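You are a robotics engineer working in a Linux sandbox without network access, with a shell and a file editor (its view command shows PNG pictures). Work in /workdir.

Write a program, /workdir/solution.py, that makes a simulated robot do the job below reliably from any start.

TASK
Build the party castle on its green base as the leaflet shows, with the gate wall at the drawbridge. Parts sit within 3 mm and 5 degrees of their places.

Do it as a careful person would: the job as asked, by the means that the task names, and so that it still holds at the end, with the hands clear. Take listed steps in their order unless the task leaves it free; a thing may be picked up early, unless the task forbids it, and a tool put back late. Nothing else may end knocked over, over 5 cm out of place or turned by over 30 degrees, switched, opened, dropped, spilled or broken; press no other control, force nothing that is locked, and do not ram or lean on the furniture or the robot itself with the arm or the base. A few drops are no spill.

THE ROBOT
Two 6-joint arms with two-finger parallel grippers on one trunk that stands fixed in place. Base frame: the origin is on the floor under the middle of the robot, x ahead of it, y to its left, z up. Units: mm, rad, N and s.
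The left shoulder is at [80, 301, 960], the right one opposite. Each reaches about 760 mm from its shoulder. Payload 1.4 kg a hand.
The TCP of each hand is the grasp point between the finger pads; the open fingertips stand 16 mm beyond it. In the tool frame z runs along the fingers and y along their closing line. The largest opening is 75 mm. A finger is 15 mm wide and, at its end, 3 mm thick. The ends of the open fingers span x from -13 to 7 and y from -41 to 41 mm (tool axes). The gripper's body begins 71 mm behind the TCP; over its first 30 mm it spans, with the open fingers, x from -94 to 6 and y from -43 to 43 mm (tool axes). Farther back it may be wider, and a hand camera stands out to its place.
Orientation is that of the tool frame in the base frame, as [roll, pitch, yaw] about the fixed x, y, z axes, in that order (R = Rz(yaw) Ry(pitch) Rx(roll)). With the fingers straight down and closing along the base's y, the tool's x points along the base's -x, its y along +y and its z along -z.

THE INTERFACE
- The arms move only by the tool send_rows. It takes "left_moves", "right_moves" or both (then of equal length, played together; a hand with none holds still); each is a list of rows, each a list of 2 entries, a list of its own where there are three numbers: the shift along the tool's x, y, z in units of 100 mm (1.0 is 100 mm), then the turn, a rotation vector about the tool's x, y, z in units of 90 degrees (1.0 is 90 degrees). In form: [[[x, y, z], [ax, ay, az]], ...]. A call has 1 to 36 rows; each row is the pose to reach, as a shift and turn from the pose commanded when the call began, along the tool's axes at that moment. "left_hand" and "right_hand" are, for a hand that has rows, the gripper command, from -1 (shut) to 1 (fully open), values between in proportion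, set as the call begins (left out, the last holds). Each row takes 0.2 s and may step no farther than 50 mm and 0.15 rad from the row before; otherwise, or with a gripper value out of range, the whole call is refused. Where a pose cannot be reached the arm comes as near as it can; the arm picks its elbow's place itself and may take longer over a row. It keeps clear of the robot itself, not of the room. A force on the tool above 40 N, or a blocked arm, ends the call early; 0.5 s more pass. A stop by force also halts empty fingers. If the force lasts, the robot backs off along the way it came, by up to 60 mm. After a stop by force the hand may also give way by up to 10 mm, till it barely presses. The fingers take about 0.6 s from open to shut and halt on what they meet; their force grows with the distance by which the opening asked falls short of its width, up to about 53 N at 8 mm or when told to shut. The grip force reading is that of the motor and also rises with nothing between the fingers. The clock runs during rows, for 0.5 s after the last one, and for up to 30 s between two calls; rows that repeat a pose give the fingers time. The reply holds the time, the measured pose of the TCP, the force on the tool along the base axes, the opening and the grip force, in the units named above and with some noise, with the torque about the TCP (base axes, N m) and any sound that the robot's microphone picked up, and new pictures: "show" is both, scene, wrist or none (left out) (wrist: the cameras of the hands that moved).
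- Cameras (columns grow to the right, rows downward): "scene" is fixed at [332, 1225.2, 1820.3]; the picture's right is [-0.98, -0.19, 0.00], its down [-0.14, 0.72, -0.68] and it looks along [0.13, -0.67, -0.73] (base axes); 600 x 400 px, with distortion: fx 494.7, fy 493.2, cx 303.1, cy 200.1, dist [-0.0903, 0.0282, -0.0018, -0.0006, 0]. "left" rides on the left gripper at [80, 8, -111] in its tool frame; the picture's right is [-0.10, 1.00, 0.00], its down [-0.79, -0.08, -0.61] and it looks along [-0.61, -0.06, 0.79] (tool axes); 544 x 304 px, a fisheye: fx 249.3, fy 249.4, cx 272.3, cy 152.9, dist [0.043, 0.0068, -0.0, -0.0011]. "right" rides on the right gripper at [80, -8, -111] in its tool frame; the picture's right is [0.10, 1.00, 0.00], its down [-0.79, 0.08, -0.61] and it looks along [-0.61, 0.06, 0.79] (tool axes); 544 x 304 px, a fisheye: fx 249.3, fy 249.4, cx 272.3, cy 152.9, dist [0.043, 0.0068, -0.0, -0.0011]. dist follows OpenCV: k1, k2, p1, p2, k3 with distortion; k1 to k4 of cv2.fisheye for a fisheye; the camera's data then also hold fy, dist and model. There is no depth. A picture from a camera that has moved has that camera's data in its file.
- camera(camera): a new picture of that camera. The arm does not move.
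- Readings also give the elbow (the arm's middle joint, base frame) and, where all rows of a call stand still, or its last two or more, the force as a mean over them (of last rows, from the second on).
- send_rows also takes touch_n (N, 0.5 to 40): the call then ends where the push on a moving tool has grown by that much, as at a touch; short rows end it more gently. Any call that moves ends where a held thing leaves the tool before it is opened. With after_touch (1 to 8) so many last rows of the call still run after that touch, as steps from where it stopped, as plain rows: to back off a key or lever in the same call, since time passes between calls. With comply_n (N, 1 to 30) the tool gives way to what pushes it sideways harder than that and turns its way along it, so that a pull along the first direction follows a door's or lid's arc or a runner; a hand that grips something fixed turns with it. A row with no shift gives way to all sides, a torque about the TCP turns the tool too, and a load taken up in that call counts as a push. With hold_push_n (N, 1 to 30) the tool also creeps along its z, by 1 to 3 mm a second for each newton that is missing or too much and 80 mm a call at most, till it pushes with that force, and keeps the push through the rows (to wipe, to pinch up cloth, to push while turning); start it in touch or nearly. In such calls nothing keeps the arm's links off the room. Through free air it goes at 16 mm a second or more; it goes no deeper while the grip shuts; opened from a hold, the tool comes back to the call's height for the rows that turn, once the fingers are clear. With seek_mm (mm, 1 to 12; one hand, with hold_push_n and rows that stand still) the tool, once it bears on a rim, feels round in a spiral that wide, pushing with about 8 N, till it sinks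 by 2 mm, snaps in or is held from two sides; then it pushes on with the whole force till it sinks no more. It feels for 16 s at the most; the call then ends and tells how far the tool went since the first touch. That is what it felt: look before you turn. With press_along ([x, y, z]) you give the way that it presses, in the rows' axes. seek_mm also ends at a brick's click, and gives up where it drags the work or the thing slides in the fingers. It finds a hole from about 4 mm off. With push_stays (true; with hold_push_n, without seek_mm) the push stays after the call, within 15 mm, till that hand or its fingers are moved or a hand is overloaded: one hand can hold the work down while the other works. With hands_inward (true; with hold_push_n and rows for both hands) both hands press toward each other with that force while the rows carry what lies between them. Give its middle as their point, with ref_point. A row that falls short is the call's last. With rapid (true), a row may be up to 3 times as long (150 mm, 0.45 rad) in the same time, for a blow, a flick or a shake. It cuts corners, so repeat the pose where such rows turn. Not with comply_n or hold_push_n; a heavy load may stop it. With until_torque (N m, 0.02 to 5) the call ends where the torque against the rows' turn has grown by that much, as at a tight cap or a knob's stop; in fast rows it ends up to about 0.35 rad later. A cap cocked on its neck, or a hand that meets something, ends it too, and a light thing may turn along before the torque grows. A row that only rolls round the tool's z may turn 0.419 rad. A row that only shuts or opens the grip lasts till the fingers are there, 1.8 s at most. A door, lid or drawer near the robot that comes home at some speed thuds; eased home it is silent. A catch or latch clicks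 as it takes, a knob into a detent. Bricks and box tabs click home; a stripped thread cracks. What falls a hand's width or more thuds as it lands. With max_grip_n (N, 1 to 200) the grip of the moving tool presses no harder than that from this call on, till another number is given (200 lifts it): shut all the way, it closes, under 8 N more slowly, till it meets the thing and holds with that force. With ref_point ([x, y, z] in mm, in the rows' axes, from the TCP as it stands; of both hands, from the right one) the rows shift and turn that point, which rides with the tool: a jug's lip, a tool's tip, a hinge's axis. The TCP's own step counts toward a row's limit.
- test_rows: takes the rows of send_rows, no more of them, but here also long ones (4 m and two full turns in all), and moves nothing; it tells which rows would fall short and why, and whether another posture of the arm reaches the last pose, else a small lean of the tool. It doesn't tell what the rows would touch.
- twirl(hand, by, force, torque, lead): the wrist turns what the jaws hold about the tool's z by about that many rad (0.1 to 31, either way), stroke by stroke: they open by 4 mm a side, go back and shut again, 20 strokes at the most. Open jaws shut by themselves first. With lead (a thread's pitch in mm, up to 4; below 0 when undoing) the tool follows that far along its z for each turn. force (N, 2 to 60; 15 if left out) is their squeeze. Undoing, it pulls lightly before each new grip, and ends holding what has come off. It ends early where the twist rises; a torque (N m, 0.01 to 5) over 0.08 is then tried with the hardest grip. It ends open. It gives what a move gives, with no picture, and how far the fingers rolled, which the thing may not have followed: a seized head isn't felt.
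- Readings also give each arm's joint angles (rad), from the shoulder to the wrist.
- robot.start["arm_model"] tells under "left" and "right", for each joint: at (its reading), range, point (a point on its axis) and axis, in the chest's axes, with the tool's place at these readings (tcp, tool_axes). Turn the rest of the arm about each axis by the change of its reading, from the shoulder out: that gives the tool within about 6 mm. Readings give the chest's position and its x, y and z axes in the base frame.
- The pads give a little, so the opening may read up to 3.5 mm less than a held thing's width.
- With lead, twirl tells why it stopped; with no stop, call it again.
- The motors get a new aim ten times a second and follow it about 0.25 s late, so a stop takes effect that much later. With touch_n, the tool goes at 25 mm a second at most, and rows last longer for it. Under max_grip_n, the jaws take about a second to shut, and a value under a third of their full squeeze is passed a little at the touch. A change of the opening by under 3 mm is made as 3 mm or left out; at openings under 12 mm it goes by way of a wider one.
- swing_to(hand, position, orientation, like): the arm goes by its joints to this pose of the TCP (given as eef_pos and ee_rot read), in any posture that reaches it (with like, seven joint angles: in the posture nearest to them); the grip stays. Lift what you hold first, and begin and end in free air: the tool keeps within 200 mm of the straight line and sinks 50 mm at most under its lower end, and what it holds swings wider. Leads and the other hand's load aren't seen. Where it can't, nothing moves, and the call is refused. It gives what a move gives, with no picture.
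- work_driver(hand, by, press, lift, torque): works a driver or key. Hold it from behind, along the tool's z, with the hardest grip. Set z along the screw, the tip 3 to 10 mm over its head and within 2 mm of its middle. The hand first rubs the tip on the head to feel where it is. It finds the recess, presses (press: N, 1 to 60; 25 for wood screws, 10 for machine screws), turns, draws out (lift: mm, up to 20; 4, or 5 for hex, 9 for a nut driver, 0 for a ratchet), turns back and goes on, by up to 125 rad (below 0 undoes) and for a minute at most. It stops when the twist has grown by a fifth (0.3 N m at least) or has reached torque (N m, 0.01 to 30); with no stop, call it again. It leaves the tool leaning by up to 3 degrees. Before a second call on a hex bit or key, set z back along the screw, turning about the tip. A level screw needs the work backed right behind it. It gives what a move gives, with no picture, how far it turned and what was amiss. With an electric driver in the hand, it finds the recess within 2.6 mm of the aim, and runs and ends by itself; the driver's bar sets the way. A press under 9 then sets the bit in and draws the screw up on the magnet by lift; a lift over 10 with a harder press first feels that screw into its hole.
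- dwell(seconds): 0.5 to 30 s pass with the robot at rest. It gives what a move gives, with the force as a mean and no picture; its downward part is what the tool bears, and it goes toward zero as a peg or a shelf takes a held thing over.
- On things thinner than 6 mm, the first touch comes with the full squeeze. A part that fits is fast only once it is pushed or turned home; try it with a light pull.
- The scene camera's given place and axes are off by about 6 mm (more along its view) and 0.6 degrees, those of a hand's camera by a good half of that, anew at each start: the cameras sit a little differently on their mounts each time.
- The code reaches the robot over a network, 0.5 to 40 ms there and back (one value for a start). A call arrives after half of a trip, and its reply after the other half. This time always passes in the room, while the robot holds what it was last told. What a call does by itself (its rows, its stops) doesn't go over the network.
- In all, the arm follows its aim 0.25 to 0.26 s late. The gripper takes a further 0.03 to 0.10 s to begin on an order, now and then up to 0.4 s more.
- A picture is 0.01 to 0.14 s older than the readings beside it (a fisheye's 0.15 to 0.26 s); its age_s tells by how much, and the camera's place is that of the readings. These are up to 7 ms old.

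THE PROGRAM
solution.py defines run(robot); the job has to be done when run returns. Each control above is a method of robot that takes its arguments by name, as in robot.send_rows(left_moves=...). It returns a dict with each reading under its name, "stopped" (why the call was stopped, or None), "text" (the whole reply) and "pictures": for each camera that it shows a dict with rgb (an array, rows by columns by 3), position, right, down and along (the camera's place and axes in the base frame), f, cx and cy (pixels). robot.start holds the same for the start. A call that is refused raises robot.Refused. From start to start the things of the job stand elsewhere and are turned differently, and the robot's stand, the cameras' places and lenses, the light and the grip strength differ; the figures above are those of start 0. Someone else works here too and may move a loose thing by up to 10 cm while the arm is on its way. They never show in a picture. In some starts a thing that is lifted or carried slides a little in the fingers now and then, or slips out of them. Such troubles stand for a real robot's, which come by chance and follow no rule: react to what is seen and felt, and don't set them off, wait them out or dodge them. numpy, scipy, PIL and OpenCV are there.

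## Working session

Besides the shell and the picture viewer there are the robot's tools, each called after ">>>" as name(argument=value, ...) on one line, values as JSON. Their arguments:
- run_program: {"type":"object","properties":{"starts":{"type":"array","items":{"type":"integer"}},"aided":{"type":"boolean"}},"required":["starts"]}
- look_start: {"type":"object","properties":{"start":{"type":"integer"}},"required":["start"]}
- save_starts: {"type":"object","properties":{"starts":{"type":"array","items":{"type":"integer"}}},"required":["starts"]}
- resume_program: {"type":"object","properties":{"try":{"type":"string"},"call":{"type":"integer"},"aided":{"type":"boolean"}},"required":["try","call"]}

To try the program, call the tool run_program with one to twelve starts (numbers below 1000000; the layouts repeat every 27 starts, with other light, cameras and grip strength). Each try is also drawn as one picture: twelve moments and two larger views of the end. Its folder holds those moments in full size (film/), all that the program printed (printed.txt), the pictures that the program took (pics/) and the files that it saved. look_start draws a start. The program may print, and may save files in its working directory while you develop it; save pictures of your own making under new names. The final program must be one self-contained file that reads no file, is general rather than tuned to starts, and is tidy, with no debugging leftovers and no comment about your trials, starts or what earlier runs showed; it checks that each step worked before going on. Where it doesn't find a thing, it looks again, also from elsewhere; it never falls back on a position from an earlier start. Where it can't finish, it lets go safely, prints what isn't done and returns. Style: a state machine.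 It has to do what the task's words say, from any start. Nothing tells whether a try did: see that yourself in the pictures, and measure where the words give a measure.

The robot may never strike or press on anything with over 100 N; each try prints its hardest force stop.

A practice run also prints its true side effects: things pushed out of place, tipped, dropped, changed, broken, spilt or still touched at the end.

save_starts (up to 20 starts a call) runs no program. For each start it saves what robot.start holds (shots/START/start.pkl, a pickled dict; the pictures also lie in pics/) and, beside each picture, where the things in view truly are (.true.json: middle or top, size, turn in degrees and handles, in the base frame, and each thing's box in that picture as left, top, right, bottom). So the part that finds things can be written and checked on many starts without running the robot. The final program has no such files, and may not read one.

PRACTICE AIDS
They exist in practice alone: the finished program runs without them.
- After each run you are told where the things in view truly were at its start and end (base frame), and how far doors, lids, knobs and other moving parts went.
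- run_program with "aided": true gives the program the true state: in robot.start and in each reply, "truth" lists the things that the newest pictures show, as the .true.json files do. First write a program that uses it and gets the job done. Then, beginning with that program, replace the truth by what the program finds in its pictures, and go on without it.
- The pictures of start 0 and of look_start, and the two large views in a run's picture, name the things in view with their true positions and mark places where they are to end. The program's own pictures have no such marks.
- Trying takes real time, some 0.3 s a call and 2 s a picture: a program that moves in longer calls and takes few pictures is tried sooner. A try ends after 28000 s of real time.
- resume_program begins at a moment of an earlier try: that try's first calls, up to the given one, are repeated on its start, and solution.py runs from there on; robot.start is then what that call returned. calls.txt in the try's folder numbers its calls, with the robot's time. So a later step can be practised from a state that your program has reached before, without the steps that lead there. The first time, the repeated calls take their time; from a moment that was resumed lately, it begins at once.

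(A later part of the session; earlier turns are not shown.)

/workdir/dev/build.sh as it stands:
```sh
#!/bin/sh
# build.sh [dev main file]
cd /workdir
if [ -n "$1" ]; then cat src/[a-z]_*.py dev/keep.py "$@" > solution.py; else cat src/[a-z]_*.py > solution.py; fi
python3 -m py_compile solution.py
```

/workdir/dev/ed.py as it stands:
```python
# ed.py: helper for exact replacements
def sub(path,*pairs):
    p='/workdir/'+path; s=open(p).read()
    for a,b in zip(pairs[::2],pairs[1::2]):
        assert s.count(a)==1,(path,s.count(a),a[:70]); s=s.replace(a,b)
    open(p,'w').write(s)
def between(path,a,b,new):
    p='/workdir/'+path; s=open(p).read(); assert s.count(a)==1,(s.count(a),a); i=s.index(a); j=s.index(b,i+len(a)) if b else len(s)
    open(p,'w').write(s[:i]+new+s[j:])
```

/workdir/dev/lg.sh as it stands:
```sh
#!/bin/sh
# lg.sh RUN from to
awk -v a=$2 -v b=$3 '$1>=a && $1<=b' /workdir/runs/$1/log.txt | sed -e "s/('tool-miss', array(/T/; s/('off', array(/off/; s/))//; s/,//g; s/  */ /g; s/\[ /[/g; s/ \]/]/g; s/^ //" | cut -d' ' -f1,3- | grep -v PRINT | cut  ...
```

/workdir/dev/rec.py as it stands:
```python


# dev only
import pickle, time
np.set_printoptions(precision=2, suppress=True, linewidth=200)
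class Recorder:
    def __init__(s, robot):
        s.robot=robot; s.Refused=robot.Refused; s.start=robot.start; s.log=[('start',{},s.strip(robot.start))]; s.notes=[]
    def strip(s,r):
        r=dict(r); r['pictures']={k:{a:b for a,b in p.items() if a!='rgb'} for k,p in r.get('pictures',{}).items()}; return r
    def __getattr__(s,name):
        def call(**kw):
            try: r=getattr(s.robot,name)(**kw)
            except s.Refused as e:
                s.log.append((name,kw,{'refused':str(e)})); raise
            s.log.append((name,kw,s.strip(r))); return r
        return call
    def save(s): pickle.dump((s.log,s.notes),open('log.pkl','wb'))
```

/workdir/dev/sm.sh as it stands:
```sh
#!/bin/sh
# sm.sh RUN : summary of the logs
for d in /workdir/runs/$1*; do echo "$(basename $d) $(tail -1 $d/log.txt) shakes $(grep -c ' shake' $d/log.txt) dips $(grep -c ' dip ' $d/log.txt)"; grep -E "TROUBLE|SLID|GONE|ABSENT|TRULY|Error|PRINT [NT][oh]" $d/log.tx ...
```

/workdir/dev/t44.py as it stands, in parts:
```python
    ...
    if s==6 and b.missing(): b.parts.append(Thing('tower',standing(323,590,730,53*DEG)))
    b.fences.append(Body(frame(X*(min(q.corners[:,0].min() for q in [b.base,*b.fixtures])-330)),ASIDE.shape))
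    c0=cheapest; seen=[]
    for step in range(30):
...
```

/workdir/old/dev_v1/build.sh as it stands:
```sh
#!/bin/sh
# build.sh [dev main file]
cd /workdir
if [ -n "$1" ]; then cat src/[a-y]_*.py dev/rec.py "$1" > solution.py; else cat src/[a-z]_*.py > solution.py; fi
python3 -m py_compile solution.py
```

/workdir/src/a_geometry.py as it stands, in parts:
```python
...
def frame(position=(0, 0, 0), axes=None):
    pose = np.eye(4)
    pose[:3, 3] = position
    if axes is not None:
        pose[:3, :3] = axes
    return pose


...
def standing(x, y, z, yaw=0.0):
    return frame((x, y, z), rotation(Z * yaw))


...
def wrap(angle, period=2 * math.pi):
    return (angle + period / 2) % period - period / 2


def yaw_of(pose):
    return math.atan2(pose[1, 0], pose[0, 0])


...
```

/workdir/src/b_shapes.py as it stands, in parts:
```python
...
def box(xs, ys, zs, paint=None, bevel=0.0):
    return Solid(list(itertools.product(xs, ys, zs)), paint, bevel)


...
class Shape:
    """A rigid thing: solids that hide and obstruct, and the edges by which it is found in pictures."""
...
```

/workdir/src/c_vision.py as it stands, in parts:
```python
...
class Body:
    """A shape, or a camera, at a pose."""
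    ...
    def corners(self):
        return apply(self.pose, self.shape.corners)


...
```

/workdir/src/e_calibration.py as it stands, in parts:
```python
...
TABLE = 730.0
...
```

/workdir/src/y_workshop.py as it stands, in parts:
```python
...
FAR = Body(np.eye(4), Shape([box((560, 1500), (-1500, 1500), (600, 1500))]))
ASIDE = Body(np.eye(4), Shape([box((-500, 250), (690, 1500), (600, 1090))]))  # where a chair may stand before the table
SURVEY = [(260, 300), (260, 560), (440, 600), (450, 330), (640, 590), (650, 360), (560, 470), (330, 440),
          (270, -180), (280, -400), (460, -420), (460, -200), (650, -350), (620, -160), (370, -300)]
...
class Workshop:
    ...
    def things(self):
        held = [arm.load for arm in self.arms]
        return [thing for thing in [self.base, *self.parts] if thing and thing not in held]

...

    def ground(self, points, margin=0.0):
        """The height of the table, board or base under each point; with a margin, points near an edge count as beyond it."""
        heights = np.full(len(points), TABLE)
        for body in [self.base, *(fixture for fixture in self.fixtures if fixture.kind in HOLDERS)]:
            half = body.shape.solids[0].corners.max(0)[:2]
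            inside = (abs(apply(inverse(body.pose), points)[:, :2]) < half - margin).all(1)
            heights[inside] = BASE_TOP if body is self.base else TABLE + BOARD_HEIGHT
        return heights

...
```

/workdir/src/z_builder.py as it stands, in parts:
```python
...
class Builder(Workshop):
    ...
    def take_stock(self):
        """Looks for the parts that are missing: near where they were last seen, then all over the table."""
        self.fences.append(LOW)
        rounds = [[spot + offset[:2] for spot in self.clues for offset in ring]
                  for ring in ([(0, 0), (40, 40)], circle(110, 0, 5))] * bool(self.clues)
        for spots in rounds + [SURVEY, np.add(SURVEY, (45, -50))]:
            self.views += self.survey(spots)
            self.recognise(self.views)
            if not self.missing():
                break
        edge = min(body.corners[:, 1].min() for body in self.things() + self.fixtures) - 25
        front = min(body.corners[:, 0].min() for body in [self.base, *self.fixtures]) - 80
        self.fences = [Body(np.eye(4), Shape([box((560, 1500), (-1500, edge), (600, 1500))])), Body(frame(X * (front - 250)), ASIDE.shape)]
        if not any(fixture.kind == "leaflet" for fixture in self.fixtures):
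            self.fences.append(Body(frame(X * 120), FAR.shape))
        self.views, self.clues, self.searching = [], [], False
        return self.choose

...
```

View /workdir/viz/a.png

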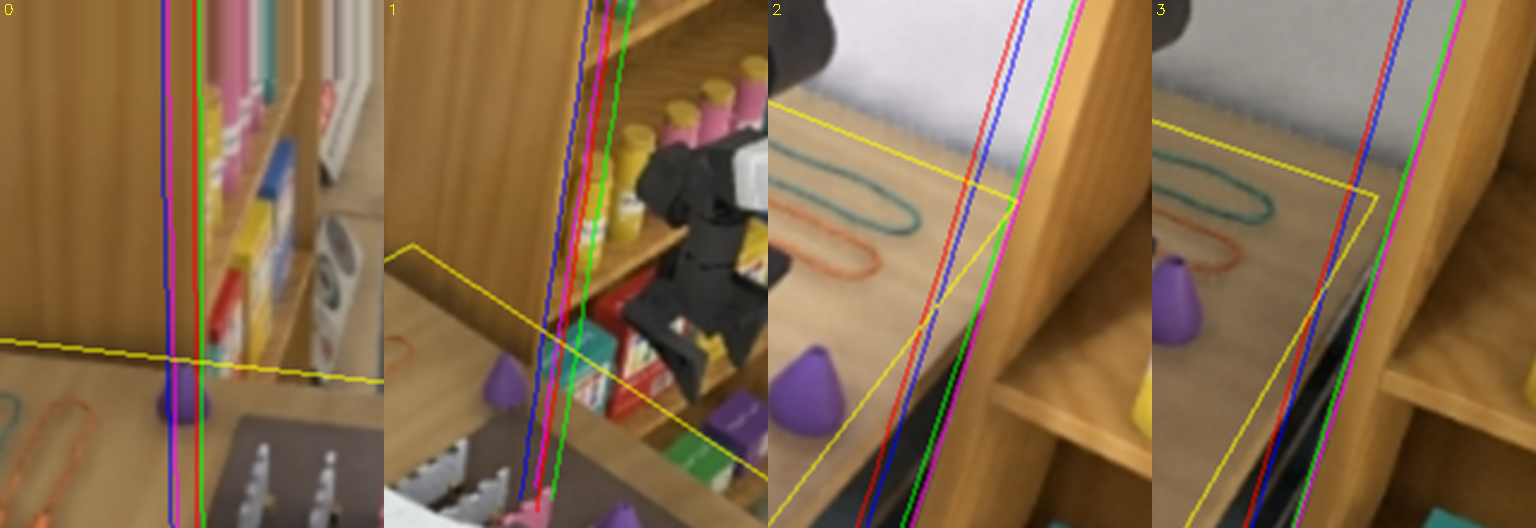

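```bash
cd /workdir && cat > /tmp/e.py <<'EOF'
exec(open('dev/ed.py').read())
sub('src/y_workshop.py','''SURVEY = [''','''# The wall behind the table and the furniture beyond its right end, in the frame of the rack.
BEYOND = Shape([box((450, 1500), (-1500, 1500), (-100, 800)), box((170, 1500), (-1500, -242), (-100, 800))])
SURVEY = [''',
'''    def ground(self, points''','''    def fence_in(self):
        """Fences off the room round the table, as what has been found on it shows where that stands."""
        fixtures = {fixture.kind: fixture.pose for fixture in self.fixtures}
        edge = min(body.corners[:, 1].min() for body in self.things() + self.fixtures)
        front = min(body.corners[:, 0].min() for body in [self.base, *self.fixtures]) - 80
        rack = fixtures.get("rack", standing(390, edge + 215, TABLE))
        self.fences = [Body(standing(*rack[:3, 3], wrap(yaw_of(rack), math.pi)), BEYOND), Body(frame(X * (front - 250)), ASIDE.shape)]
        if "leaflet" not in fixtures:
            self.fences.append(Body(frame(X * 120), FAR.shape))

    def ground(self, points''')
between('src/z_builder.py','''        edge = min(body.corners[:, 1]''','''        self.views, self.clues, self.searching = [], [], False''','''        self.fence_in()
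''')
sub('dev/t44.py',"    b.fences.append(Body(frame(X*(min(q.corners[:,0].min() for q in [b.base,*b.fixtures])-330)),ASIDE.shape))\n","    b.fence_in(); b.unchecked=[]\n")
EOF
python3 /tmp/e.py; (OMP_NUM_THREADS=1 timeout 575 python3 dev/t44.py "[0,4,15,17,18,20,21,25,26]" 16 > /tmp/plan_a.txt 2>&1 &) ; OMP_NUM_THREADS=1 timeout 575 python3 dev/t44.py "[1,2,3,5,6,7,8,12,14]" 16 > /tmp/plan_b.txt 2>&1; sleep 20; cat /tmp/plan_[ab].txt | sed -E 's/\((lie)?\[[^)]*\)/(\1)/g' | cut -c1-200
```

```text
0 TL5(lie)> TL3(lie) FR3() FL1() 38s
4 WL2() FR2() FL1() 33s
15 TL8(lie) 47s
17 TL2() TL2() TL6(lie)> TL1(lie)> WR11() FL4() FL2() 36s
18 TL3(lie)> TL2(lie)> WR7() WR3() FL3() 39s
20 TL0(lie)> TL0(lie) TL1(lie)> TL3(lie) FR1() FL1() 56s
21 TL8(lie) WL2() FL1() 37s
25 TL3() TL16(lie)> TL7(lie) WL3() WR3() FL1() FR3() FL2() 37s
26 TL0(lie)> TL1(lie) FL1() FL1() 42s
1 WR7() FL2() FR5() FL2() 30s
2 BL11 FL1() 41s
3  43s
5 WR1() FR3() FL1() 37s
6 TL0(lie) TL1(lie)> TL1(lie) WR1() WL14() FR3() FL1() FL2() 38s
7 WR1() WL3() FL1() FR3() 37s
8 TL0(lie)> TL0(lie) 54s
12 TL0(lie)> TL0(lie)> FL1() FL1() 63s
14 TL1(lie)> TL0(lie)> WL2() FR1() FL2() FL4() FR2() 41s
```

```bash
cd /workdir && dev/build.sh dev/m_run.py
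```

```text
(no output)
```

>>> run_program(starts=[171,172,173,175,178,181,184,185,186,187], aided=true)

```text
start 171: the program ran to its end; ended at 1416 s after 899 calls; force stops 0; side effects: none; picture: runs/038_start171/film.png
truly, at the start (base frame, mm): castle base middle [501.0, 48.0, 739.0], turned 71.0 degrees; castle tower middle [448.0, 581.0, 785.0], turned -156.0 degrees; castle wall middle [501.0, -193.0, 770.0], turned -89.0 degrees; tower roof middle [664.0, 397.0, 757.0], turned -89.0 degrees; castle flag middle [387.0, 263.0, 769.0], turned -90.0 degrees; castle tower middle [541.0, 358.0, 794.0], turned -14.0 degrees; castle wall middle [377.0, -195.0, 770.0], turned -89.0 degrees; tower roof middle [381.0, -319.0, 766.0], turned 29.0 degrees; castle flag middle [449.0, 263.0, 769.0], turned -90.0 degrees; castle tower middle [655.0, 601.0, 785.0], turned 37.0 degrees; castle wall middle [563.0, -193.0, 770.0], turned -89.0 degrees; tower roof middle [691.0, -371.0, 757.0], turned 15.0 degrees; castle flag middle [511.0, 263.0, 769.0], turned -90.0 degrees; castle tower middle [488.0, 463.0, 794.0], turned -90.0 degrees; gate wall middle [439.0, -194.0, 778.0], turned -89.0 degrees; tower roof middle [387.0, 429.0, 766.0], turned -164.0 degrees
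truly, at the end (base frame, mm): castle base middle [501.0, 48.0, 739.0], turned 71.0 degrees; castle tower middle [453.0, 139.0, 795.0], turned 70.0 degrees; castle wall middle [430.0, 72.0, 779.0], turned -109.0 degrees; tower roof middle [584.0, 93.0, 867.0], turned -125.0 degrees; castle flag middle [546.0, -24.0, 904.0], turned 71.0 degrees; castle tower middle [407.0, 6.0, 795.0], turned -109.0 degrees; castle wall middle [518.0, 116.0, 779.0], turned -19.0 degrees; tower roof middle [540.0, -39.0, 867.0], turned 27.0 degrees; castle flag middle [590.0, 109.0, 904.0], turned 71.0 degrees; castle tower middle [540.0, -39.0, 795.0], turned -19.0 degrees; castle wall middle [473.0, -16.0, 779.0], turned 161.0 degrees; tower roof middle [452.0, 139.0, 867.0], turned 103.0 degrees; castle flag middle [457.0, 155.0, 904.0], turned 73.0 degrees; castle tower middle [585.0, 93.0, 795.0], turned -109.0 degrees; gate wall middle [562.0, 27.0, 787.0], turned -109.0 degrees; tower roof middle [407.0, 6.0, 867.0], turned 70.0 degrees
16 placed

start 172: the program ran to its end; ended at 1419 s after 922 calls; force stops 0; side effects: none; picture: runs/038_start172/film.png
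truly, at the start (base frame, mm): castle base middle [490.0, 54.0, 739.0], turned 38.0 degrees; castle tower middle [626.0, 622.0, 785.0], turned 129.0 degrees; castle wall middle [511.0, -205.0, 770.0], turned -90.0 degrees; tower roof middle [374.0, 578.0, 757.0], turned -11.0 degrees; castle flag middle [387.0, 263.0, 769.0], turned -90.0 degrees; castle tower middle [530.0, 369.0, 794.0], turned -17.0 degrees; castle wall middle [387.0, -205.0, 770.0], turned -90.0 degrees; tower roof middle [323.0, -262.0, 763.0], turned -11.0 degrees; castle flag middle [449.0, 263.0, 769.0], turned -90.0 degrees; castle tower middle [575.0, 450.0, 794.0], turned -92.0 degrees; castle wall middle [573.0, -205.0, 770.0], turned -90.0 degrees; tower roof middle [485.0, -439.0, 757.0], turned 103.0 degrees; castle flag middle [511.0, 263.0, 769.0], turned -90.0 degrees; castle tower middle [683.0, 343.0, 785.0], turned -125.0 degrees; gate wall middle [449.0, -205.0, 778.0], turned -90.0 degrees; tower roof middle [385.0, 424.0, 766.0], turned 104.0 degrees
truly, at the end (base frame, mm): castle base middle [490.0, 54.0, 739.0], turned 38.0 degrees; castle tower middle [585.0, 45.0, 795.0], turned 38.0 degrees; castle wall middle [431.0, 15.0, 779.0], turned -52.0 degrees; tower roof middle [388.0, 71.0, 867.0], turned -75.0 degrees; castle flag middle [401.0, 81.0, 904.0], turned 37.0 degrees; castle tower middle [474.0, -40.0, 795.0], turned -143.0 degrees; castle wall middle [542.0, 102.0, 779.0], turned -53.0 degrees; tower roof middle [474.0, -40.0, 867.0], turned -6.0 degrees; castle flag middle [599.0, 55.0, 904.0], turned 37.0 degrees; castle tower middle [500.0, 156.0, 795.0], turned -52.0 degrees; castle wall middle [444.0, 113.0, 779.0], turned -142.0 degrees; tower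 roof middle [499.0, 157.0, 867.0], turned 125.0 degrees; castle flag middle [513.0, 167.0, 904.0], turned 37.0 degrees; castle tower middle [389.0, 71.0, 795.0], turned -52.0 degrees; gate wall middle [529.0, 2.0, 787.0], turned -143.0 degrees; tower roof middle [586.0, 45.0, 867.0], turned -34.0 degrees
16 placed

start 173: the program ran to its end; ended at 1232 s after 807 calls; force stops 0; side effects: none; picture: runs/038_start173/film.png
truly, at the start (base frame, mm): castle base middle [451.0, 47.0, 739.0], turned 78.0 degrees; castle tower middle [378.0, 547.0, 785.0], turned -123.0 degrees; castle wall middle [502.0, -186.0, 770.0], turned -85.0 degrees; tower roof middle [679.0, 384.0, 757.0], turned 59.0 degrees; castle flag middle [387.0, 263.0, 769.0], turned -90.0 degrees; castle tower middle [481.0, 400.0, 794.0], turned 89.0 degrees; castle wall middle [378.0, -197.0, 770.0], turned -85.0 degrees; tower roof middle [342.0, -303.0, 766.0], turned -172.0 degrees; castle flag middle [449.0, 263.0, 769.0], turned -90.0 degrees; castle tower middle [527.0, 569.0, 785.0], turned -13.0 degrees; castle wall middle [564.0, -180.0, 770.0], turned -85.0 degrees; tower roof middle [346.0, -421.0, 757.0], turned -168.0 degrees; castle flag middle [511.0, 263.0, 769.0], turned -90.0 degrees; castle tower middle [678.0, 501.0, 785.0], turned -35.0 degrees; gate wall middle [440.0, -191.0, 778.0], turned -85.0 degrees; tower roof middle [323.0, 387.0, 763.0], turned -131.0 degrees
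truly, at the end (base frame, mm): castle base middle [452.0, 47.0, 739.0], turned 78.0 degrees; castle tower middle [363.0, -5.0, 795.0], turned -103.0 degrees; castle wall middle [379.0, 63.0, 779.0], turned -102.0 degrees; tower roof middle [530.0, 101.0, 867.0], turned -29.0 degrees; castle flag middle [387.0, 263.0, 769.0], turned -90.0 degrees; castle tower middle [530.0, 101.0, 795.0], turned 78.0 degrees; castle wall middle [462.0, 117.0, 779.0], turned -13.0 degrees; tower roof middle [450.0, -300.0, 766.0], turned -166.0 degrees; castle flag middle [449.0, 263.0, 769.0], turned -90.0 degrees; castle tower middle [500.0, -35.0, 795.0], turned -12.0 degrees; castle wall middle [431.0, -20.0, 779.0], turned 167.0 degrees; tower roof middle [393.0, 131.0, 867.0], turned -107.0 degrees; castle flag middle [511.0, 263.0, 769.0], turned -90.0 degrees; castle tower middle [394.0, 131.0, 795.0], turned -103.0 degrees; gate wall middle [515.0, 33.0, 787.0], turned -103.0 degrees; tower roof middle [363.0, -6.0, 867.0], turned 129.0 degrees
11 placed

start 175: the program ran to its end; ended at 1239 s after 778 calls; force stops 0; side effects: none; picture: runs/038_start175/film.png
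truly, at the start (base frame, mm): castle base middle [372.0, 20.0, 739.0], turned -169.0 degrees; castle tower middle [493.0, 575.0, 785.0], turned -7.0 degrees; castle wall middle [408.0, -252.0, 770.0], turned -88.0 degrees; tower roof middle [576.0, 344.0, 757.0], turned 178.0 degrees; castle flag middle [288.0, 208.0, 769.0], turned -89.0 degrees; castle tower middle [454.0, 300.0, 794.0], turned -156.0 degrees; castle wall middle [284.0, -256.0, 770.0], turned -88.0 degrees; tower roof middle [221.0, -247.0, 763.0], turned -24.0 degrees; castle flag middle [350.0, 209.0, 769.0], turned -89.0 degrees; castle tower middle [516.0, 427.0, 794.0], turned -148.0 degrees; castle wall middle [470.0, -249.0, 770.0], turned -88.0 degrees; tower roof middle [430.0, -419.0, 766.0], turned -175.0 degrees; castle flag middle [412.0, 210.0, 769.0], turned -89.0 degrees; castle tower middle [368.0, 574.0, 785.0], turned -5.0 degrees; gate wall middle [346.0, -254.0, 778.0], turned -88.0 degrees; tower roof middle [251.0, 316.0, 766.0], turned 113.0 degrees
truly, at the end (base frame, mm): castle base middle [372.0, 20.0, 739.0], turned -169.0 degrees; castle tower middle [455.0, -41.0, 795.0], turned 11.0 degrees; castle wall middle [385.0, -54.0, 779.0], turned -170.0 degrees; tower roof middle [454.0, -41.0, 867.0], turned 132.0 degrees; castle flag middle [438.0, -43.0, 904.0], turned -170.0 degrees; castle tower middle [317.0, -67.0, 795.0], turned 101.0 degrees; castle wall middle [442.0, 28.0, 779.0], turned -79.0 degrees; tower roof middle [317.0, -66.0, 867.0], turned -136.0 degrees; castle flag middle [411.0, 94.0, 904.0], turned -170.0 degrees; castle tower middle [428.0, 97.0, 795.0], turned -169.0 degrees; castle wall middle [304.0, 1.0, 779.0], turned 101.0 degrees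; tower roof middle [428.0, 97.0, 867.0], turned 128.0 degrees; castle flag middle [300.0, -70.0, 905.0], turned -168.0 degrees; castle tower middle [291.0, 70.0, 795.0], turned -169.0 degrees; gate wall middle [359.0, 84.0, 787.0], turned -169.0 degrees; tower roof middle [290.0, 71.0, 867.0], turned 105.0 degrees
16 placed

start 178: the program ran to its end; ended at 1307 s after 821 calls; force stops 0; side effects: none; picture: runs/038_start178/film.png
truly, at the start (base frame, mm): castle base middle [361.0, -2.0, 739.0], turned 74.0 degrees; castle tower middle [381.0, 535.0, 785.0], turned 135.0 degrees; castle wall middle [420.0, -267.0, 770.0], turned -92.0 degrees; tower roof middle [573.0, 378.0, 757.0], turned -111.0 degrees; castle flag middle [287.0, 213.0, 769.0], turned -90.0 degrees; castle tower middle [434.0, 323.0, 794.0], turned 70.0 degrees; castle wall middle [296.0, -262.0, 770.0], turned -92.0 degrees; tower roof middle [323.0, -398.0, 766.0], turned -92.0 degrees; castle flag middle [349.0, 213.0, 769.0], turned -90.0 degrees; castle tower middle [505.0, 526.0, 785.0], turned -180.0 degrees; castle wall middle [482.0, -270.0, 770.0], turned -92.0 degrees; tower roof middle [454.0, -440.0, 766.0], turned -97.0 degrees; castle flag middle [411.0, 213.0, 769.0], turned -90.0 degrees; castle tower middle [386.0, 402.0, 794.0], turned -95.0 degrees; gate wall middle [358.0, -264.0, 778.0], turned -92.0 degrees; tower roof middle [245.0, 383.0, 766.0], turned -78.0 degrees
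truly, at the end (base frame, mm): castle base middle [361.0, -2.0, 739.0], turned 74.0 degrees; castle tower middle [308.0, 86.0, 795.0], turned -17.0 degrees; castle wall middle [375.0, 67.0, 779.0], turned 164.0 degrees; tower roof middle [442.0, 48.0, 867.0], turned -143.0 degrees; castle flag middle [447.0, 64.0, 904.0], turned 74.0 degrees; castle tower middle [269.0, -48.0, 795.0], turned -106.0 degrees; castle wall middle [289.0, 20.0, 779.0], turned -106.0 degrees; tower roof middle [404.0, -86.0, 867.0], turned -72.0 degrees; castle flag middle [312.0, 103.0, 904.0], turned 74.0 degrees; castle tower middle [404.0, -87.0, 795.0], turned -16.0 degrees; castle wall middle [335.0, -67.0, 779.0], turned 164.0 degrees; tower roof middle [308.0, 87.0, 867.0], turned -67.0 degrees; castle flag middle [409.0, -70.0, 904.0], turned 73.0 degrees; castle tower middle [443.0, 47.0, 795.0], turned 163.0 degrees; gate wall middle [424.0, -19.0, 787.0], turned -106.0 degrees; tower roof middle [269.0, -47.0, 867.0], turned -134.0 degrees
16 placed

start 181: the program ran to its end; ended at 1068 s after 717 calls; force stops 0; side effects: none; picture: runs/038_start181/film.png
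truly, at the start (base frame, mm): castle base middle [452.0, 17.0, 739.0], turned 82.0 degrees; castle tower middle [484.0, 552.0, 785.0], turned -136.0 degrees; castle wall middle [501.0, -212.0, 770.0], turned -87.0 degrees; tower roof middle [646.0, 542.0, 757.0], turned 89.0 degrees; castle flag middle [387.0, 263.0, 769.0], turned -90.0 degrees; castle tower middle [462.0, 357.0, 794.0], turned -149.0 degrees; castle wall middle [377.0, -218.0, 770.0], turned -87.0 degrees; tower roof middle [336.0, -328.0, 766.0], turned 29.0 degrees; castle flag middle [449.0, 263.0, 769.0], turned -90.0 degrees; castle tower middle [397.0, 562.0, 785.0], turned 140.0 degrees; castle wall middle [563.0, -209.0, 770.0], turned -87.0 degrees; tower roof middle [524.0, -414.0, 763.0], turned 131.0 degrees; castle flag middle [511.0, 263.0, 769.0], turned -90.0 degrees; castle tower middle [612.0, 372.0, 794.0], turned 78.0 degrees; gate wall middle [439.0, -215.0, 778.0], turned -87.0 degrees; tower roof middle [325.0, 202.0, 757.0], turned 102.0 degrees
truly, at the end (base frame, mm): castle base middle [452.0, 17.0, 739.0], turned 82.0 degrees; castle tower middle [367.0, -41.0, 795.0], turned 82.0 degrees; castle wall middle [436.0, -51.0, 779.0], turned 171.0 degrees; tower roof middle [367.0, -41.0, 867.0], turned 36.0 degrees; castle flag middle [387.0, 263.0, 769.0], turned -90.0 degrees; castle tower middle [526.0, 77.0, 795.0], turned 172.0 degrees; castle wall middle [377.0, 28.0, 779.0], turned -98.0 degrees; tower roof middle [388.0, 96.0, 867.0], turned 54.0 degrees; castle flag middle [449.0, 263.0, 769.0], turned -90.0 degrees; castle tower middle [388.0, 97.0, 795.0], turned 81.0 degrees; castle wall middle [456.0, 87.0, 779.0], turned 172.0 degrees; tower roof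 middle [506.0, -62.0, 867.0], turned -179.0 degrees; castle flag middle [508.0, -45.0, 904.0], turned 84.0 degrees; castle tower middle [506.0, -62.0, 795.0], turned 82.0 degrees; gate wall middle [516.0, 9.0, 787.0], turned -98.0 degrees; tower roof middle [525.0, 77.0, 867.0], turned 76.0 degrees
12 placed

start 184: the program ran to its end; ended at 1430 s after 938 calls; force stops 0; side effects: none; picture: runs/038_start184/film.png
truly, at the start (base frame, mm): castle base middle [500.0, 100.0, 739.0], turned -90.0 degrees; castle tower middle [533.0, 607.0, 785.0], turned 137.0 degrees; castle wall middle [507.0, -141.0, 770.0], turned -87.0 degrees; tower roof middle [439.0, 630.0, 757.0], turned -82.0 degrees; castle flag middle [387.0, 313.0, 769.0], turned -90.0 degrees; castle tower middle [485.0, 415.0, 794.0], turned -94.0 degrees; castle wall middle [383.0, -148.0, 770.0], turned -87.0 degrees; tower roof middle [360.0, -281.0, 766.0], turned 177.0 degrees; castle flag middle [449.0, 313.0, 769.0], turned -90.0 degrees; castle tower middle [667.0, 524.0, 785.0], turned 79.0 degrees; castle wall middle [569.0, -137.0, 770.0], turned -87.0 degrees; tower roof middle [612.0, -374.0, 757.0], turned 166.0 degrees; castle flag middle [511.0, 313.0, 769.0], turned -90.0 degrees; castle tower middle [662.0, 428.0, 785.0], turned 139.0 degrees; gate wall middle [445.0, -144.0, 778.0], turned -87.0 degrees; tower roof middle [337.0, 222.0, 757.0], turned 69.0 degrees
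truly, at the end (base frame, mm): castle base middle [500.0, 100.0, 739.0], turned -90.0 degrees; castle tower middle [575.0, 30.0, 795.0], turned 90.0 degrees; castle wall middle [575.0, 100.0, 779.0], turned -90.0 degrees; tower roof middle [574.0, 169.0, 867.0], turned -133.0 degrees; castle flag middle [576.0, 13.0, 904.0], turned -89.0 degrees; castle tower middle [575.0, 170.0, 795.0], turned -90.0 degrees; castle wall middle [504.0, 170.0, 779.0], turned 0.0 degrees; tower roof middle [575.0, 30.0, 867.0], turned 145.0 degrees; castle flag middle [435.0, 14.0, 904.0], turned -90.0 degrees; castle tower middle [435.0, 170.0, 795.0], turned 90.0 degrees; castle wall middle [504.0, 30.0, 779.0], turned 180.0 degrees; tower roof middle [434.0, 170.0, 867.0], turned -76.0 degrees; castle flag middle [435.0, 153.0, 904.0], turned -89.0 degrees; castle tower middle [435.0, 30.0, 795.0], turned -180.0 degrees; gate wall middle [435.0, 100.0, 787.0], turned -89.0 degrees; tower roof middle [434.0, 31.0, 867.0], turned 18.0 degrees
16 placed

start 185: the program ran to its end; ended at 1250 s after 809 calls; force stops 0; side effects: none; picture: runs/038_start185/film.png
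truly, at the start (base frame, mm): castle base middle [427.0, 34.0, 739.0], turned -67.0 degrees; castle tower middle [414.0, 454.0, 794.0], turned -34.0 degrees; castle wall middle [461.0, -205.0, 770.0], turned -90.0 degrees; tower roof middle [482.0, 598.0, 757.0], turned 142.0 degrees; castle flag middle [337.0, 263.0, 769.0], turned -90.0 degrees; castle tower middle [471.0, 342.0, 794.0], turned -30.0 degrees; castle wall middle [337.0, -205.0, 770.0], turned -90.0 degrees; tower roof middle [347.0, -325.0, 766.0], turned -52.0 degrees; castle flag middle [399.0, 263.0, 769.0], turned -90.0 degrees; castle tower middle [566.0, 384.0, 794.0], turned 52.0 degrees; castle wall middle [523.0, -205.0, 770.0], turned -90.0 degrees; tower roof middle [632.0, -382.0, 757.0], turned 60.0 degrees; castle flag middle [461.0, 263.0, 769.0], turned -90.0 degrees; castle tower middle [370.0, 590.0, 785.0], turned -4.0 degrees; gate wall middle [399.0, -205.0, 778.0], turned -90.0 degrees; tower roof middle [348.0, 335.0, 766.0], turned -118.0 degrees
truly, at the end (base frame, mm): castle base middle [427.0, 34.0, 739.0], turned -67.0 degrees; castle tower middle [468.0, 128.0, 795.0], turned -157.0 degrees; castle wall middle [404.0, 100.0, 779.0], turned -157.0 degrees; tower roof middle [394.0, -56.0, 867.0], turned 47.0 degrees; castle flag middle [400.0, -72.0, 904.0], turned -67.0 degrees; castle tower middle [523.0, -1.0, 795.0], turned -67.0 degrees; castle wall middle [495.0, 64.0, 779.0], turned -66.0 degrees; tower roof middle [339.0, 73.0, 867.0], turned 36.0 degrees; castle flag middle [530.0, -16.0, 904.0], turned -66.0 degrees; castle tower middle [339.0, 72.0, 795.0], turned -67.0 degrees; castle wall middle [458.0, -28.0, 779.0], turned -157.0 degrees; tower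 roof middle [523.0, 0.0, 867.0], turned 109.0 degrees; castle flag middle [475.0, 113.0, 904.0], turned -65.0 degrees; castle tower middle [395.0, -56.0, 795.0], turned -67.0 degrees; gate wall middle [367.0, 8.0, 787.0], turned -67.0 degrees; tower roof middle [468.0, 128.0, 867.0], turned -122.0 degrees
16 placed

start 186: the program ran to its end; ended at 1322 s after 835 calls; force stops 0; side effects: none; picture: runs/038_start186/film.png
truly, at the start (base frame, mm): castle base middle [419.0, 110.0, 739.0], turned -10.0 degrees; castle tower middle [442.0, 526.0, 794.0], turned 47.0 degrees; castle wall middle [461.0, -155.0, 770.0], turned -90.0 degrees; tower roof middle [394.0, 615.0, 757.0], turned -38.0 degrees; castle flag middle [337.0, 313.0, 769.0], turned -90.0 degrees; castle tower middle [430.0, 387.0, 794.0], turned -139.0 degrees; castle wall middle [337.0, -155.0, 770.0], turned -90.0 degrees; tower roof middle [370.0, -290.0, 766.0], turned -90.0 degrees; castle flag middle [399.0, 313.0, 769.0], turned -90.0 degrees; castle tower middle [527.0, 538.0, 794.0], turned 43.0 degrees; castle wall middle [523.0, -155.0, 770.0], turned -90.0 degrees; tower roof middle [451.0, -378.0, 757.0], turned -34.0 degrees; castle flag middle [461.0, 313.0, 769.0], turned -90.0 degrees; castle tower middle [657.0, 355.0, 785.0], turned 173.0 degrees; gate wall middle [399.0, -155.0, 778.0], turned -90.0 degrees; tower roof middle [272.0, 441.0, 763.0], turned -144.0 degrees
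truly, at the end (base frame, mm): castle base middle [419.0, 110.0, 739.0], turned -10.0 degrees; castle tower middle [500.0, 172.0, 795.0], turned 80.0 degrees; castle wall middle [350.0, 125.0, 779.0], turned -100.0 degrees; tower roof middle [476.0, 34.0, 867.0], turned -117.0 degrees; castle flag middle [379.0, 193.0, 904.0], turned -9.0 degrees; castle tower middle [477.0, 34.0, 795.0], turned 170.0 degrees; castle wall middle [431.0, 184.0, 779.0], turned -9.0 degrees; tower roof middle [338.0, 57.0, 867.0], turned -87.0 degrees; castle flag middle [517.0, 169.0, 904.0], turned -10.0 degrees; castle tower middle [338.0, 57.0, 795.0], turned -10.0 degrees; castle wall middle [488.0, 102.0, 779.0], turned -100.0 degrees; tower roof middle [500.0, 172.0, 867.0], turned -30.0 degrees; castle flag middle [493.0, 31.0, 904.0], turned -10.0 degrees; castle tower middle [362.0, 195.0, 795.0], turned 170.0 degrees; gate wall middle [407.0, 46.0, 787.0], turned 171.0 degrees; tower roof middle [362.0, 195.0, 867.0], turned -27.0 degrees
16 placed

start 187: the program ran to its end; ended at 1616 s after 1016 calls; force stops 0; side effects: none; picture: runs/038_start187/film.png
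truly, at the start (base frame, mm): castle base middle [505.0, 53.0, 739.0], turned -104.0 degrees; castle tower middle [483.0, 582.0, 785.0], turned -138.0 degrees; castle wall middle [548.0, -190.0, 770.0], turned -90.0 degrees; tower roof middle [367.0, 460.0, 762.0], turned -102.0 degrees; castle flag middle [437.0, 263.0, 769.0], turned -90.0 degrees; castle tower middle [535.0, 365.0, 794.0], turned -94.0 degrees; castle wall middle [424.0, -189.0, 770.0], turned -90.0 degrees; tower roof middle [433.0, -320.0, 766.0], turned -70.0 degrees; castle flag middle [499.0, 263.0, 769.0], turned -90.0 degrees; castle tower middle [716.0, 561.0, 752.0], turned 149.0 degrees; castle wall middle [610.0, -191.0, 770.0], turned -90.0 degrees; tower roof middle [596.0, -410.0, 757.0], turned -106.0 degrees; castle flag middle [561.0, 263.0, 769.0], turned -90.0 degrees; castle tower middle [659.0, 361.0, 794.0], turned -6.0 degrees; gate wall middle [486.0, -190.0, 778.0], turned -90.0 degrees; tower roof middle [449.0, 444.0, 766.0], turned -2.0 degrees
truly, at the end (base frame, mm): castle base middle [505.0, 53.0, 739.0], turned -104.0 degrees; castle tower middle [458.0, 136.0, 795.0], turned 77.0 degrees; castle wall middle [492.0, -16.0, 779.0], turned 167.0 degrees; tower roof middle [594.0, 104.0, 867.0], turned -131.0 degrees; castle flag middle [556.0, -49.0, 904.0], turned -105.0 degrees; castle tower middle [594.0, 103.0, 795.0], turned -104.0 degrees; castle wall middle [525.0, 120.0, 779.0], turned -14.0 degrees; tower roof middle [560.0, -33.0, 867.0], turned 22.0 degrees; castle flag middle [453.0, 121.0, 904.0], turned -105.0 degrees; castle tower middle [425.0, 0.0, 795.0], turned 76.0 degrees; castle wall middle [577.0, 36.0, 779.0], turned -104.0 degrees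; tower roof middle [458.0, 137.0, 867.0], turned 45.0 degrees; castle flag middle [421.0, -17.0, 904.0], turned -103.0 degrees; castle tower middle [561.0, -33.0, 795.0], turned -13.0 degrees; gate wall middle [441.0, 67.0, 787.0], turned -104.0 degrees; tower roof middle [424.0, 0.0, 867.0], turned -35.0 degrees
16 placed
```

```bash
cd /workdir; dev/sm.sh 038 130 12
```

```text
038_start171  899   1416 END placed 16 troubles 1 cpu 130 shakes 50 dips 16
 757 1152 TROUBLE no free way for the left arm
 776 1186 SLID [-0.2 6.2 -5.1 -1.5 -0.3 -1.1] 67:94/74:82 4.0 true [12 4 -2] L2 Y-3
038_start172  922   1419 END placed 16 troubles 0 cpu 129 shakes 45 dips 16
 123 253 TRULY MOVED castle flag [573. 263. 769.]
 702 1043 SLID [ 4.2 3.1 -1.6 -0.4 0.4 0.3] 50:51/69:86 4.1 true [ 6 4 -1] L1 Y0
038_start173  807   1232 END placed 11 troubles 9 cpu 119 shakes 54 dips 14
 201 354 TROUBLE stopped in row 6 (left hand): the held thing left the tool; the commanded pose is now the measured one
 209 367 TRULY MOVED castle tower [498. 533. 752.]
 243 434 SLID [ -0. 1.1 -13.1 0.5 -0.1 0. ] 143:192 43.6 true [ -1 -7 -10] L1 Y0
 276 483 SLID [-0.2 0. -5.5 0.1 0.2 0. ] 144:177/151:173 43.6 true [-4 -5 -4] L3 Y-0
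 316 543 TROUBLE the back right tower doesn't go in
 365 612 SLID [ 0.7 0.3 -6.7 1.5 -4.8 0.1] 175:183 43.6 true [-2 -5 0] L86 Y-14
 433 718 TRULY MOVED tower roof [ 331. -304. 764.]
 526 847 SLID [-2.2 0.3 -5.5 -0.1 -0.6 -0.4] 39:42/110:118 5.6 true [-3 -4 0] L0 Y0
 692 1080 SLID [-2.2 -0.1 5.8 0.9 -7.8 0.2] 16:89/28:38 52.8 true [-1 -9 -8] L16
 718 1107 TROUBLE the front left roof sticks
 743 1136 TROUBLE the front left roof sticks
 752 1151 TROUBLE the front left roof doesn't go in
038_start175  778   1239 END placed 16 troubles 0 cpu 125 shakes 38 dips 16
038_start178  821   1307 END placed 16 troubles 0 cpu 137 shakes 43 dips 16
 714 1116 SLID [ 0.6 0.5 7.5 -3.4 1. -2.2] 25:41/39:46 4.1 true [ 5 -7 -9] L4 Y-0
038_start181  717   1068 END placed 12 troubles 9 cpu 107 shakes 49 dips 15
 709 1057 TROUBLE a straight move is out of reach
 710 1059 TROUBLE a straight move is out of reach
 711 1060 TROUBLE a straight move is out of reach
 712 1062 TROUBLE a straight move is out of reach
 713 1063 TROUBLE a straight move is out of reach
 714 1064 TROUBLE a straight move is out of reach
 715 1066 TROUBLE a straight move is out of reach
 716 1067 TROUBLE a straight move is out of reach
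 717 1068 TROUBLE a straight move is out of reach
038_start184  938   1430 END placed 16 troubles 0 cpu 128 shakes 53 dips 17
038_start185  809   1250 END placed 16 troubles 0 cpu 121 shakes 41 dips 17
038_start186  835   1322 END placed 16 troubles 1 cpu 128 shakes 37 dips 16
 40 76 TROUBLE no free way for the right arm
038_start187 1016   1616 END placed 16 troubles 0 cpu 134 shakes 55 dips 17
 279 462 TRULY MOVED castle tower [505. 325. 761.]
 427 685 SLID [ 6.1 -1.7 -2.9 -1.5 -5.7 -0.3] 33:36/116:120 5.4 true [-2 -2 -1] L5 Y-0
 481 759 SLID [ 0.5 3.1 -10.4 2.5 -0.1 0.6] 18:19/108:119 5.4 true [-1 0 -1] L2 Y-0
 599 928 SLID [-3.7 1.6 3.8 -1.5 -1. 0.1] 53:80/22:24 51.5 true [-3 -2 -1] L3
```

```bash
cd /workdir && dev/lg.sh 038_start181 672 712 160 | tail -42
```

```text
673 castle base 0:0/33:36 [-0.1 -0.5 -0.] part 56:62/31:50 cam 1.6 0.9 true [-10 -1 -2] L8 Y1
673 miss [-1.71 1.37 2.07 -0.28 -1.14] h 16.9 hold [-2.9 0. -1.7 -0.8 -0.5 -0.5]
674 shake [5 6]
676 castle base 0:0/33:35 [-0.3 -0.5 -0.1] part 56:63/44:51 cam 2.0 1.2 true [-9 1 -2] L10 Y1
676 miss [1.64 -0.09 1.41 -1.93 -1.86] h 18.5 hold [-3. -0. -0.4 -1.1 -0.7 -0.8]
677 shake [6]
679 castle base 0:0/33:35 [0. 0.1 0.1] part 61:66/38:53 cam 0.6 1.2 true [-9 0 -1] L8 Y1
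679 miss [-0.67 0.78 1.31 -1.16 -0.64] h 13.3 hold [-1.8 0. -0.2 -1.6 -0.9 -1.1]
680 shake [5 6]
682 castle base 0:0/32:35 [-0.3 -0.2 -0.] part 55:62/40:52 cam 1.1 1.2 true [-9 1 -3] L9 Y1
682 miss [1.38 0.02 1.69 -1.93 -2.07] h 16.6 hold [-2.5 0. -0.8 -0.9 -0.4 -0.5]
683 shake [5 6]
685 castle base 0:0/33:34 [0.1 0.2 0.] part 55:62/38:53 cam 0.4 1.2 true [-9 0 -3] L9 Y2
685 miss [0.1 0.16 2.05 -1.27 -1.71] h 16.4 hold [-2.7 0. -1.1 -0.8 -0.1 -0.4]
686 dip F [-2.2 1.2 1.]
688 castle base 0:0/31:34 [0.1 -0.1 -0.1] part 59:63/37:51 cam 1.2 1.3 off [0.4 -0. 22.1 -0.1 -7.3 -1.] true [-9 0 -2] L7 Y1
689 shake_to F [-11.7 4.7 -2.9]
691 castle base 0:0/33:34 [-0.2 0.1 0.1] part 57:62/41:53 cam 0.5 1.5 true [-9 1 -3] L8 Y2
691 miss [-1.13 0.8 1.31 0.26 -0.87] h 18.7 hold [-2.3 0. -1.2 -0.9 -0.4 -0.5]
692 shake [5 6]
694 castle base 0:0/33:34 [-0.1 -0.3 -0.] part 57:62/47:53 cam 1.2 1.5 true [-9 0 -3] L8 Y2
694 miss [0.43 0.33 1.54 -0.91 -1.58] h 17.1 hold [-2.3 0. -0.6 -0.8 0.1 -0.4]
697 dip F [-5.4 1.8 1.6]
699 castle base 0:0/32:34 [-0. -0.1 -0.3] part 39:46/24:35 cam 1.5 1.8 off [0.8 0.5 12.9 0.2 -6.3 -0.9] true [-9 1 -3] L6 Y1
699 PUSH_HOME
702 castle base 0:0/33:34 [0.5 -1.5 -0.1] part 32:38/24:28 cam 1.7 3.2 off [1.1 0.2 9. -2.2 -5.9 0.7] true [-9 0 -4] L6 Y1
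705 castle base 0:0/33:33 [0.1 -1.4 -0.] part 31:39/25:28 cam 1.9 3.8 off [1. -0. 8.9 -2.9 -5.7 0.] true [-10 0 -2] L6 Y1
708 castle base 0:0/33:34 [0.4 -2. -0.] part 34:39/23:28 cam 2.4 5.6 off [1. 0.2 8.9 -2.7 -5.6 0.5] true [-10 0 -2] L6 Y0
709 grip 23.0 -> 23.0 F [-1.7 0.4 1.3]
709 TROUBLE a straight move is out of reach
709 RECOVER
710 TROUBLE a straight move is out of reach
710 RECOVER
711 TROUBLE a straight move is out of reach
711 RECOVER
712 TROUBLE a straight move is out of reach
712 RECOVER
```

```bash
cd /workdir && dev/lg.sh 038_start173 672 810 150 | grep -v -E "confirm|shake" | head -120
```

```text
675 trim F [-3.7 -2. 1.8]
676 grip 0 -> 53.2 F [-3.8 -1.4 1.5]
678 grip 0 -> 52.8 F [-1.1 -0.1 -3.]
678 CHOOSE
678 CARRY
679 POST_OBSERVER
682 LINE_UP
684 castle base 12:22/29:36 [-0.1 1. -0.] part 12:84/15:29 cam 2.1 1.1 true [-6 -8 -3] L16
684 POST_OBSERVER
687 LINE_UP
689 hold [1.5 -1.4 3. -2.6 -17.1 -0.1] 18:87/49:72 52.8 true [0 -9 -5] L16
689 castle base 13:23/8:10 [0.2 -0.1 0.1] part 12:85/49:73 cam 2.3 2.5 true [1 -10 -6] L16
692 SLID [-2.2 -0.1 5.8 0.9 -7.8 0.2] 16:89/28:38 52.8 true [-1 -9 -8] L16
692 castle base 17:28/5:10 [0.2 -0.3 0.] part 9:83/25:38 cam 1.8 2.3 true [0 -10 -9] L16
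692 miss [-0.91 -0.1 -0.12 0.18 0.22] h 10.7 hold [-1.5 0. 0.3 -0. -0.1 0.]
695 castle base 15:25/5:10 [0.2 -0.4 0.] part 26:86/37:76 cam 1.9 2.3 true [3 -10 0] L17
695 POST_OBSERVER
698 LINE_UP
700 hold [-1.7 0.2 -3.4 2.1 5. 0.1] 16:85/15:37 52.8 true [-7 -8 1] L17
700 castle base 13:23/0:6 [-0.1 0.6 -0.3] part 16:84/16:37 cam 1.6 0.7 true [-6 -8 -1] L17
703 hold [-1.6 0.3 -2.6 0.9 2.7 -0.1] 14:85/19:37 52.8 true [-6 -9 0] L17
703 castle base 14:23/3:7 [0. 0.4 -0.1] part 14:85/20:36 cam 1.2 0.7 true [-6 -9 -1] L17
703 miss [0.05 0.16 0.15 0.15 -0.09] h 13.9 hold [-1.5 0. 0.3 -0. -0.1 0.]
707 dip F [-1.3 -1.5 4.6]
709 castle base 18:35/3:7 [-0.1 0.1 0.] part 15:84/18:36 cam 0.9 1.0 off [-0.6 -1.4 6.4 -0.4 0.8 -90.4] true [-5 -9 -1] L16
709 PUSH_HOME
712 castle base 23:37/3:7 [-0.2 0.4 -0.] part 17:85/16:32 cam 1.2 1.0 off [-0.5 -2. 7.8 1.4 -0.8 -89.7] true [-5 -9 -3] L16
715 castle base 20:36/3:7 [-0.1 0.1 -0.] part 12:84/17:33 cam 1.1 1.3 off [0.1 -1.9 7.3 0.8 -0.3 -89.9] true [-5 -9 -2] L16
718 castle base 19:36/3:7 [0. -0. 0.1] part 12:85/13:33 cam 0.9 1.2 off [-0.1 -2.1 8.6 1.5 -1.2 -90.] true [-5 -9 -3] L16
718 TROUBLE the front left roof sticks
718 RECOVER
721 CHOOSE
721 CARRY
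722 POST_OBSERVER
725 LINE_UP
727 castle base 15:22/17:21 [0. 0.2 0.1] part 11:84/18:31 cam 1.6 1.3 true [-5 -9 -3] L16
730 castle base 15:24/16:21 [-0.1 0.3 0.1] part 15:84/17:30 cam 1.4 1.0 true [-5 -10 -3] L17
730 miss [-0.24 -0.31 0.04 0.04 0.1] h 14.3 hold [-1.5 0. 0.3 -0. -0.1 0.]
732 dip F [-8.4 -6.8 1.]
734 castle base 21:35/16:21 [-0. -0.1 0.1] part 12:86/21:29 cam 0.9 1.4 off [-0.7 -1.3 8.7 0.9 -1.7 -89.9] true [-5 -10 -4] L15
734 PUSH_HOME
737 castle base 20:36/16:21 [-0. -0.2 0.] part 13:84/19:29 cam 1.1 1.2 off [-0.4 -1.4 8.4 0.6 -0.6 -90.] true [-5 -11 -3] L16
740 castle base 19:36/15:21 [-0. -0.1 0.] part 13:84/19:30 cam 0.8 1.1 off [-0.5 -1.6 7.7 0.7 -0.3 -90.1] true [-5 -10 -3] L16
743 castle base 19:36/16:21 [-0.1 0. -0.] part 14:84/19:29 cam 0.8 1.0 off [0.1 -2. 8.4 1.6 -1.6 -90.] true [-5 -10 -3] L16
743 TROUBLE the front left roof sticks
743 RECOVER
746 CHOOSE
746 CARRY
747 POST_OBSERVER
750 LINE_UP
752 castle base 14:22/17:17 [0.3 -0.2 -0.1] part 22:87/47:71 cam 2.1 2.4 true [0 -10 -3] L16
752 TROUBLE the front left roof doesn't go in
752 RECOVER
754 SET_DOWN
757 grip 72.0 -> 72.4 F [-0.5 -0.7 2.4]
759 CHOOSE
759 -> front right roof [685 390 757] left pinch [0. 0. 10.91] tilt 38 in part 38 skew 0 open 75.0 rest None cpu 0
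759 APPROACH
764 GRASP
776 trim F [-10. -1.3 1.6]
777 grip 0 -> 52.4 F [-8. -0.8 2.2]
779 grip 0 -> 52.4 F [11. 2.3 -2.7]
779 CHOOSE
779 CARRY
780 POST_OBSERVER
783 LINE_UP
785 castle base 3:5/27:39 [-0.1 -0.5 -0.] part 45:60/53:71 cam 1.8 1.8 true [-6 -5 0] L1
788 castle base 5:5/29:39 [-0.1 0.2 0.1] part 46:60/58:71 cam 1.5 2.2 true [-5 -4 0] L2
788 miss [-0.68 0.17 0.73 0.06 0.02] h 13.7 hold [6. -0.1 2. 0. 0.7 0.]
789 dip F [-3.6 1.1 1.3]
791 castle base 9:9/28:39 [0. -0.2 -0.1] part 46:60/55:70 cam 0.9 2.1 off [-0.7 0. 9. -0.2 0.9 -164.9] true [-5 -4 -1] L0
794 castle base 5:5/28:39 [-0.1 -0. 0.1] part 43:60/51:70 cam 1.8 2.2 true [-5 -4 -1] L2
794 miss [-0.55 1.18 0.87 0.05 -0.03] h 12.4 hold [6.2 -0. 1.9 -0. 1.1 0.]
797 castle base 6:6/30:40 [-0.1 -0. -0.] part 45:60/55:70 cam 1.8 2.4 true [-5 -4 -1] L3
797 miss [0.35 0.14 0.2 -0.52 -0.94] h 12.8 hold [6. -0.1 2. -0. 0.6 0.]
798 dip F [-4.5 1.4 1.2]
800 castle base 10:10/29:40 [-0.1 -0.3 -0.] part 45:60/53:70 cam 1.1 2.4 off [-0.6 0.3 5.8 -0. 0.3 -166.] true [-5 -3 0] L1
800 PUSH_HOME
803 castle base 11:11/29:37 [-0.1 -0. 0.] part 44:60/57:70 cam 0.7 2.2 off [-0.3 0.4 0.8 0.2 0.9 -164.6] true [-5 -4 -1] L0
804 grip 72.0 -> 71.6 F [-0.6 0.4 -0.2]
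805 CHECK_PLACE
807 castle base 4:5/29:35 [0.3 -0.2 0.] part 55:91/86:91 cam 0.6 2.2 off [-0.8 0.2 0.4 1. 0.1 -3.] true [-4 -4 0] L0
807 CHOOSE
807 -> front left roof [454 -298 765] right pinch [0. 0. 10.7] tilt 30 in part 30 skew 0 open 75.0 rest None cpu 0
807 APPROACH
807 TROUBLE no free way for the left arm
807 RECOVER
807 CHOOSE
807 -> front left roof [454 -298 765] right pinch [0. 0. 10.7] tilt 30 in part 30 skew 0 open 75.0 rest None cpu 0
807 APPROACH
807 TROUBLE no free way for the left arm
807 RECOVER
807 CHOOSE
807 -> front left roof [454 -298 765] right pinch [0. 0. 10.7] tilt 30 in part 30 skew 0 open 75.0 rest None cpu 0
807 APPROACH
807 TROUBLE no free way for the left arm
807 RECOVER
807 CHOOSE
807 -> front left roof [454 -298 765] right pinch [0. 0. 10.7] tilt 30 in part 30 skew 0 open 75.0 rest None cpu 0
807 APPROACH
807 TROUBLE no free way for the left arm
807 END placed 11 troubles 9 cpu 119
```

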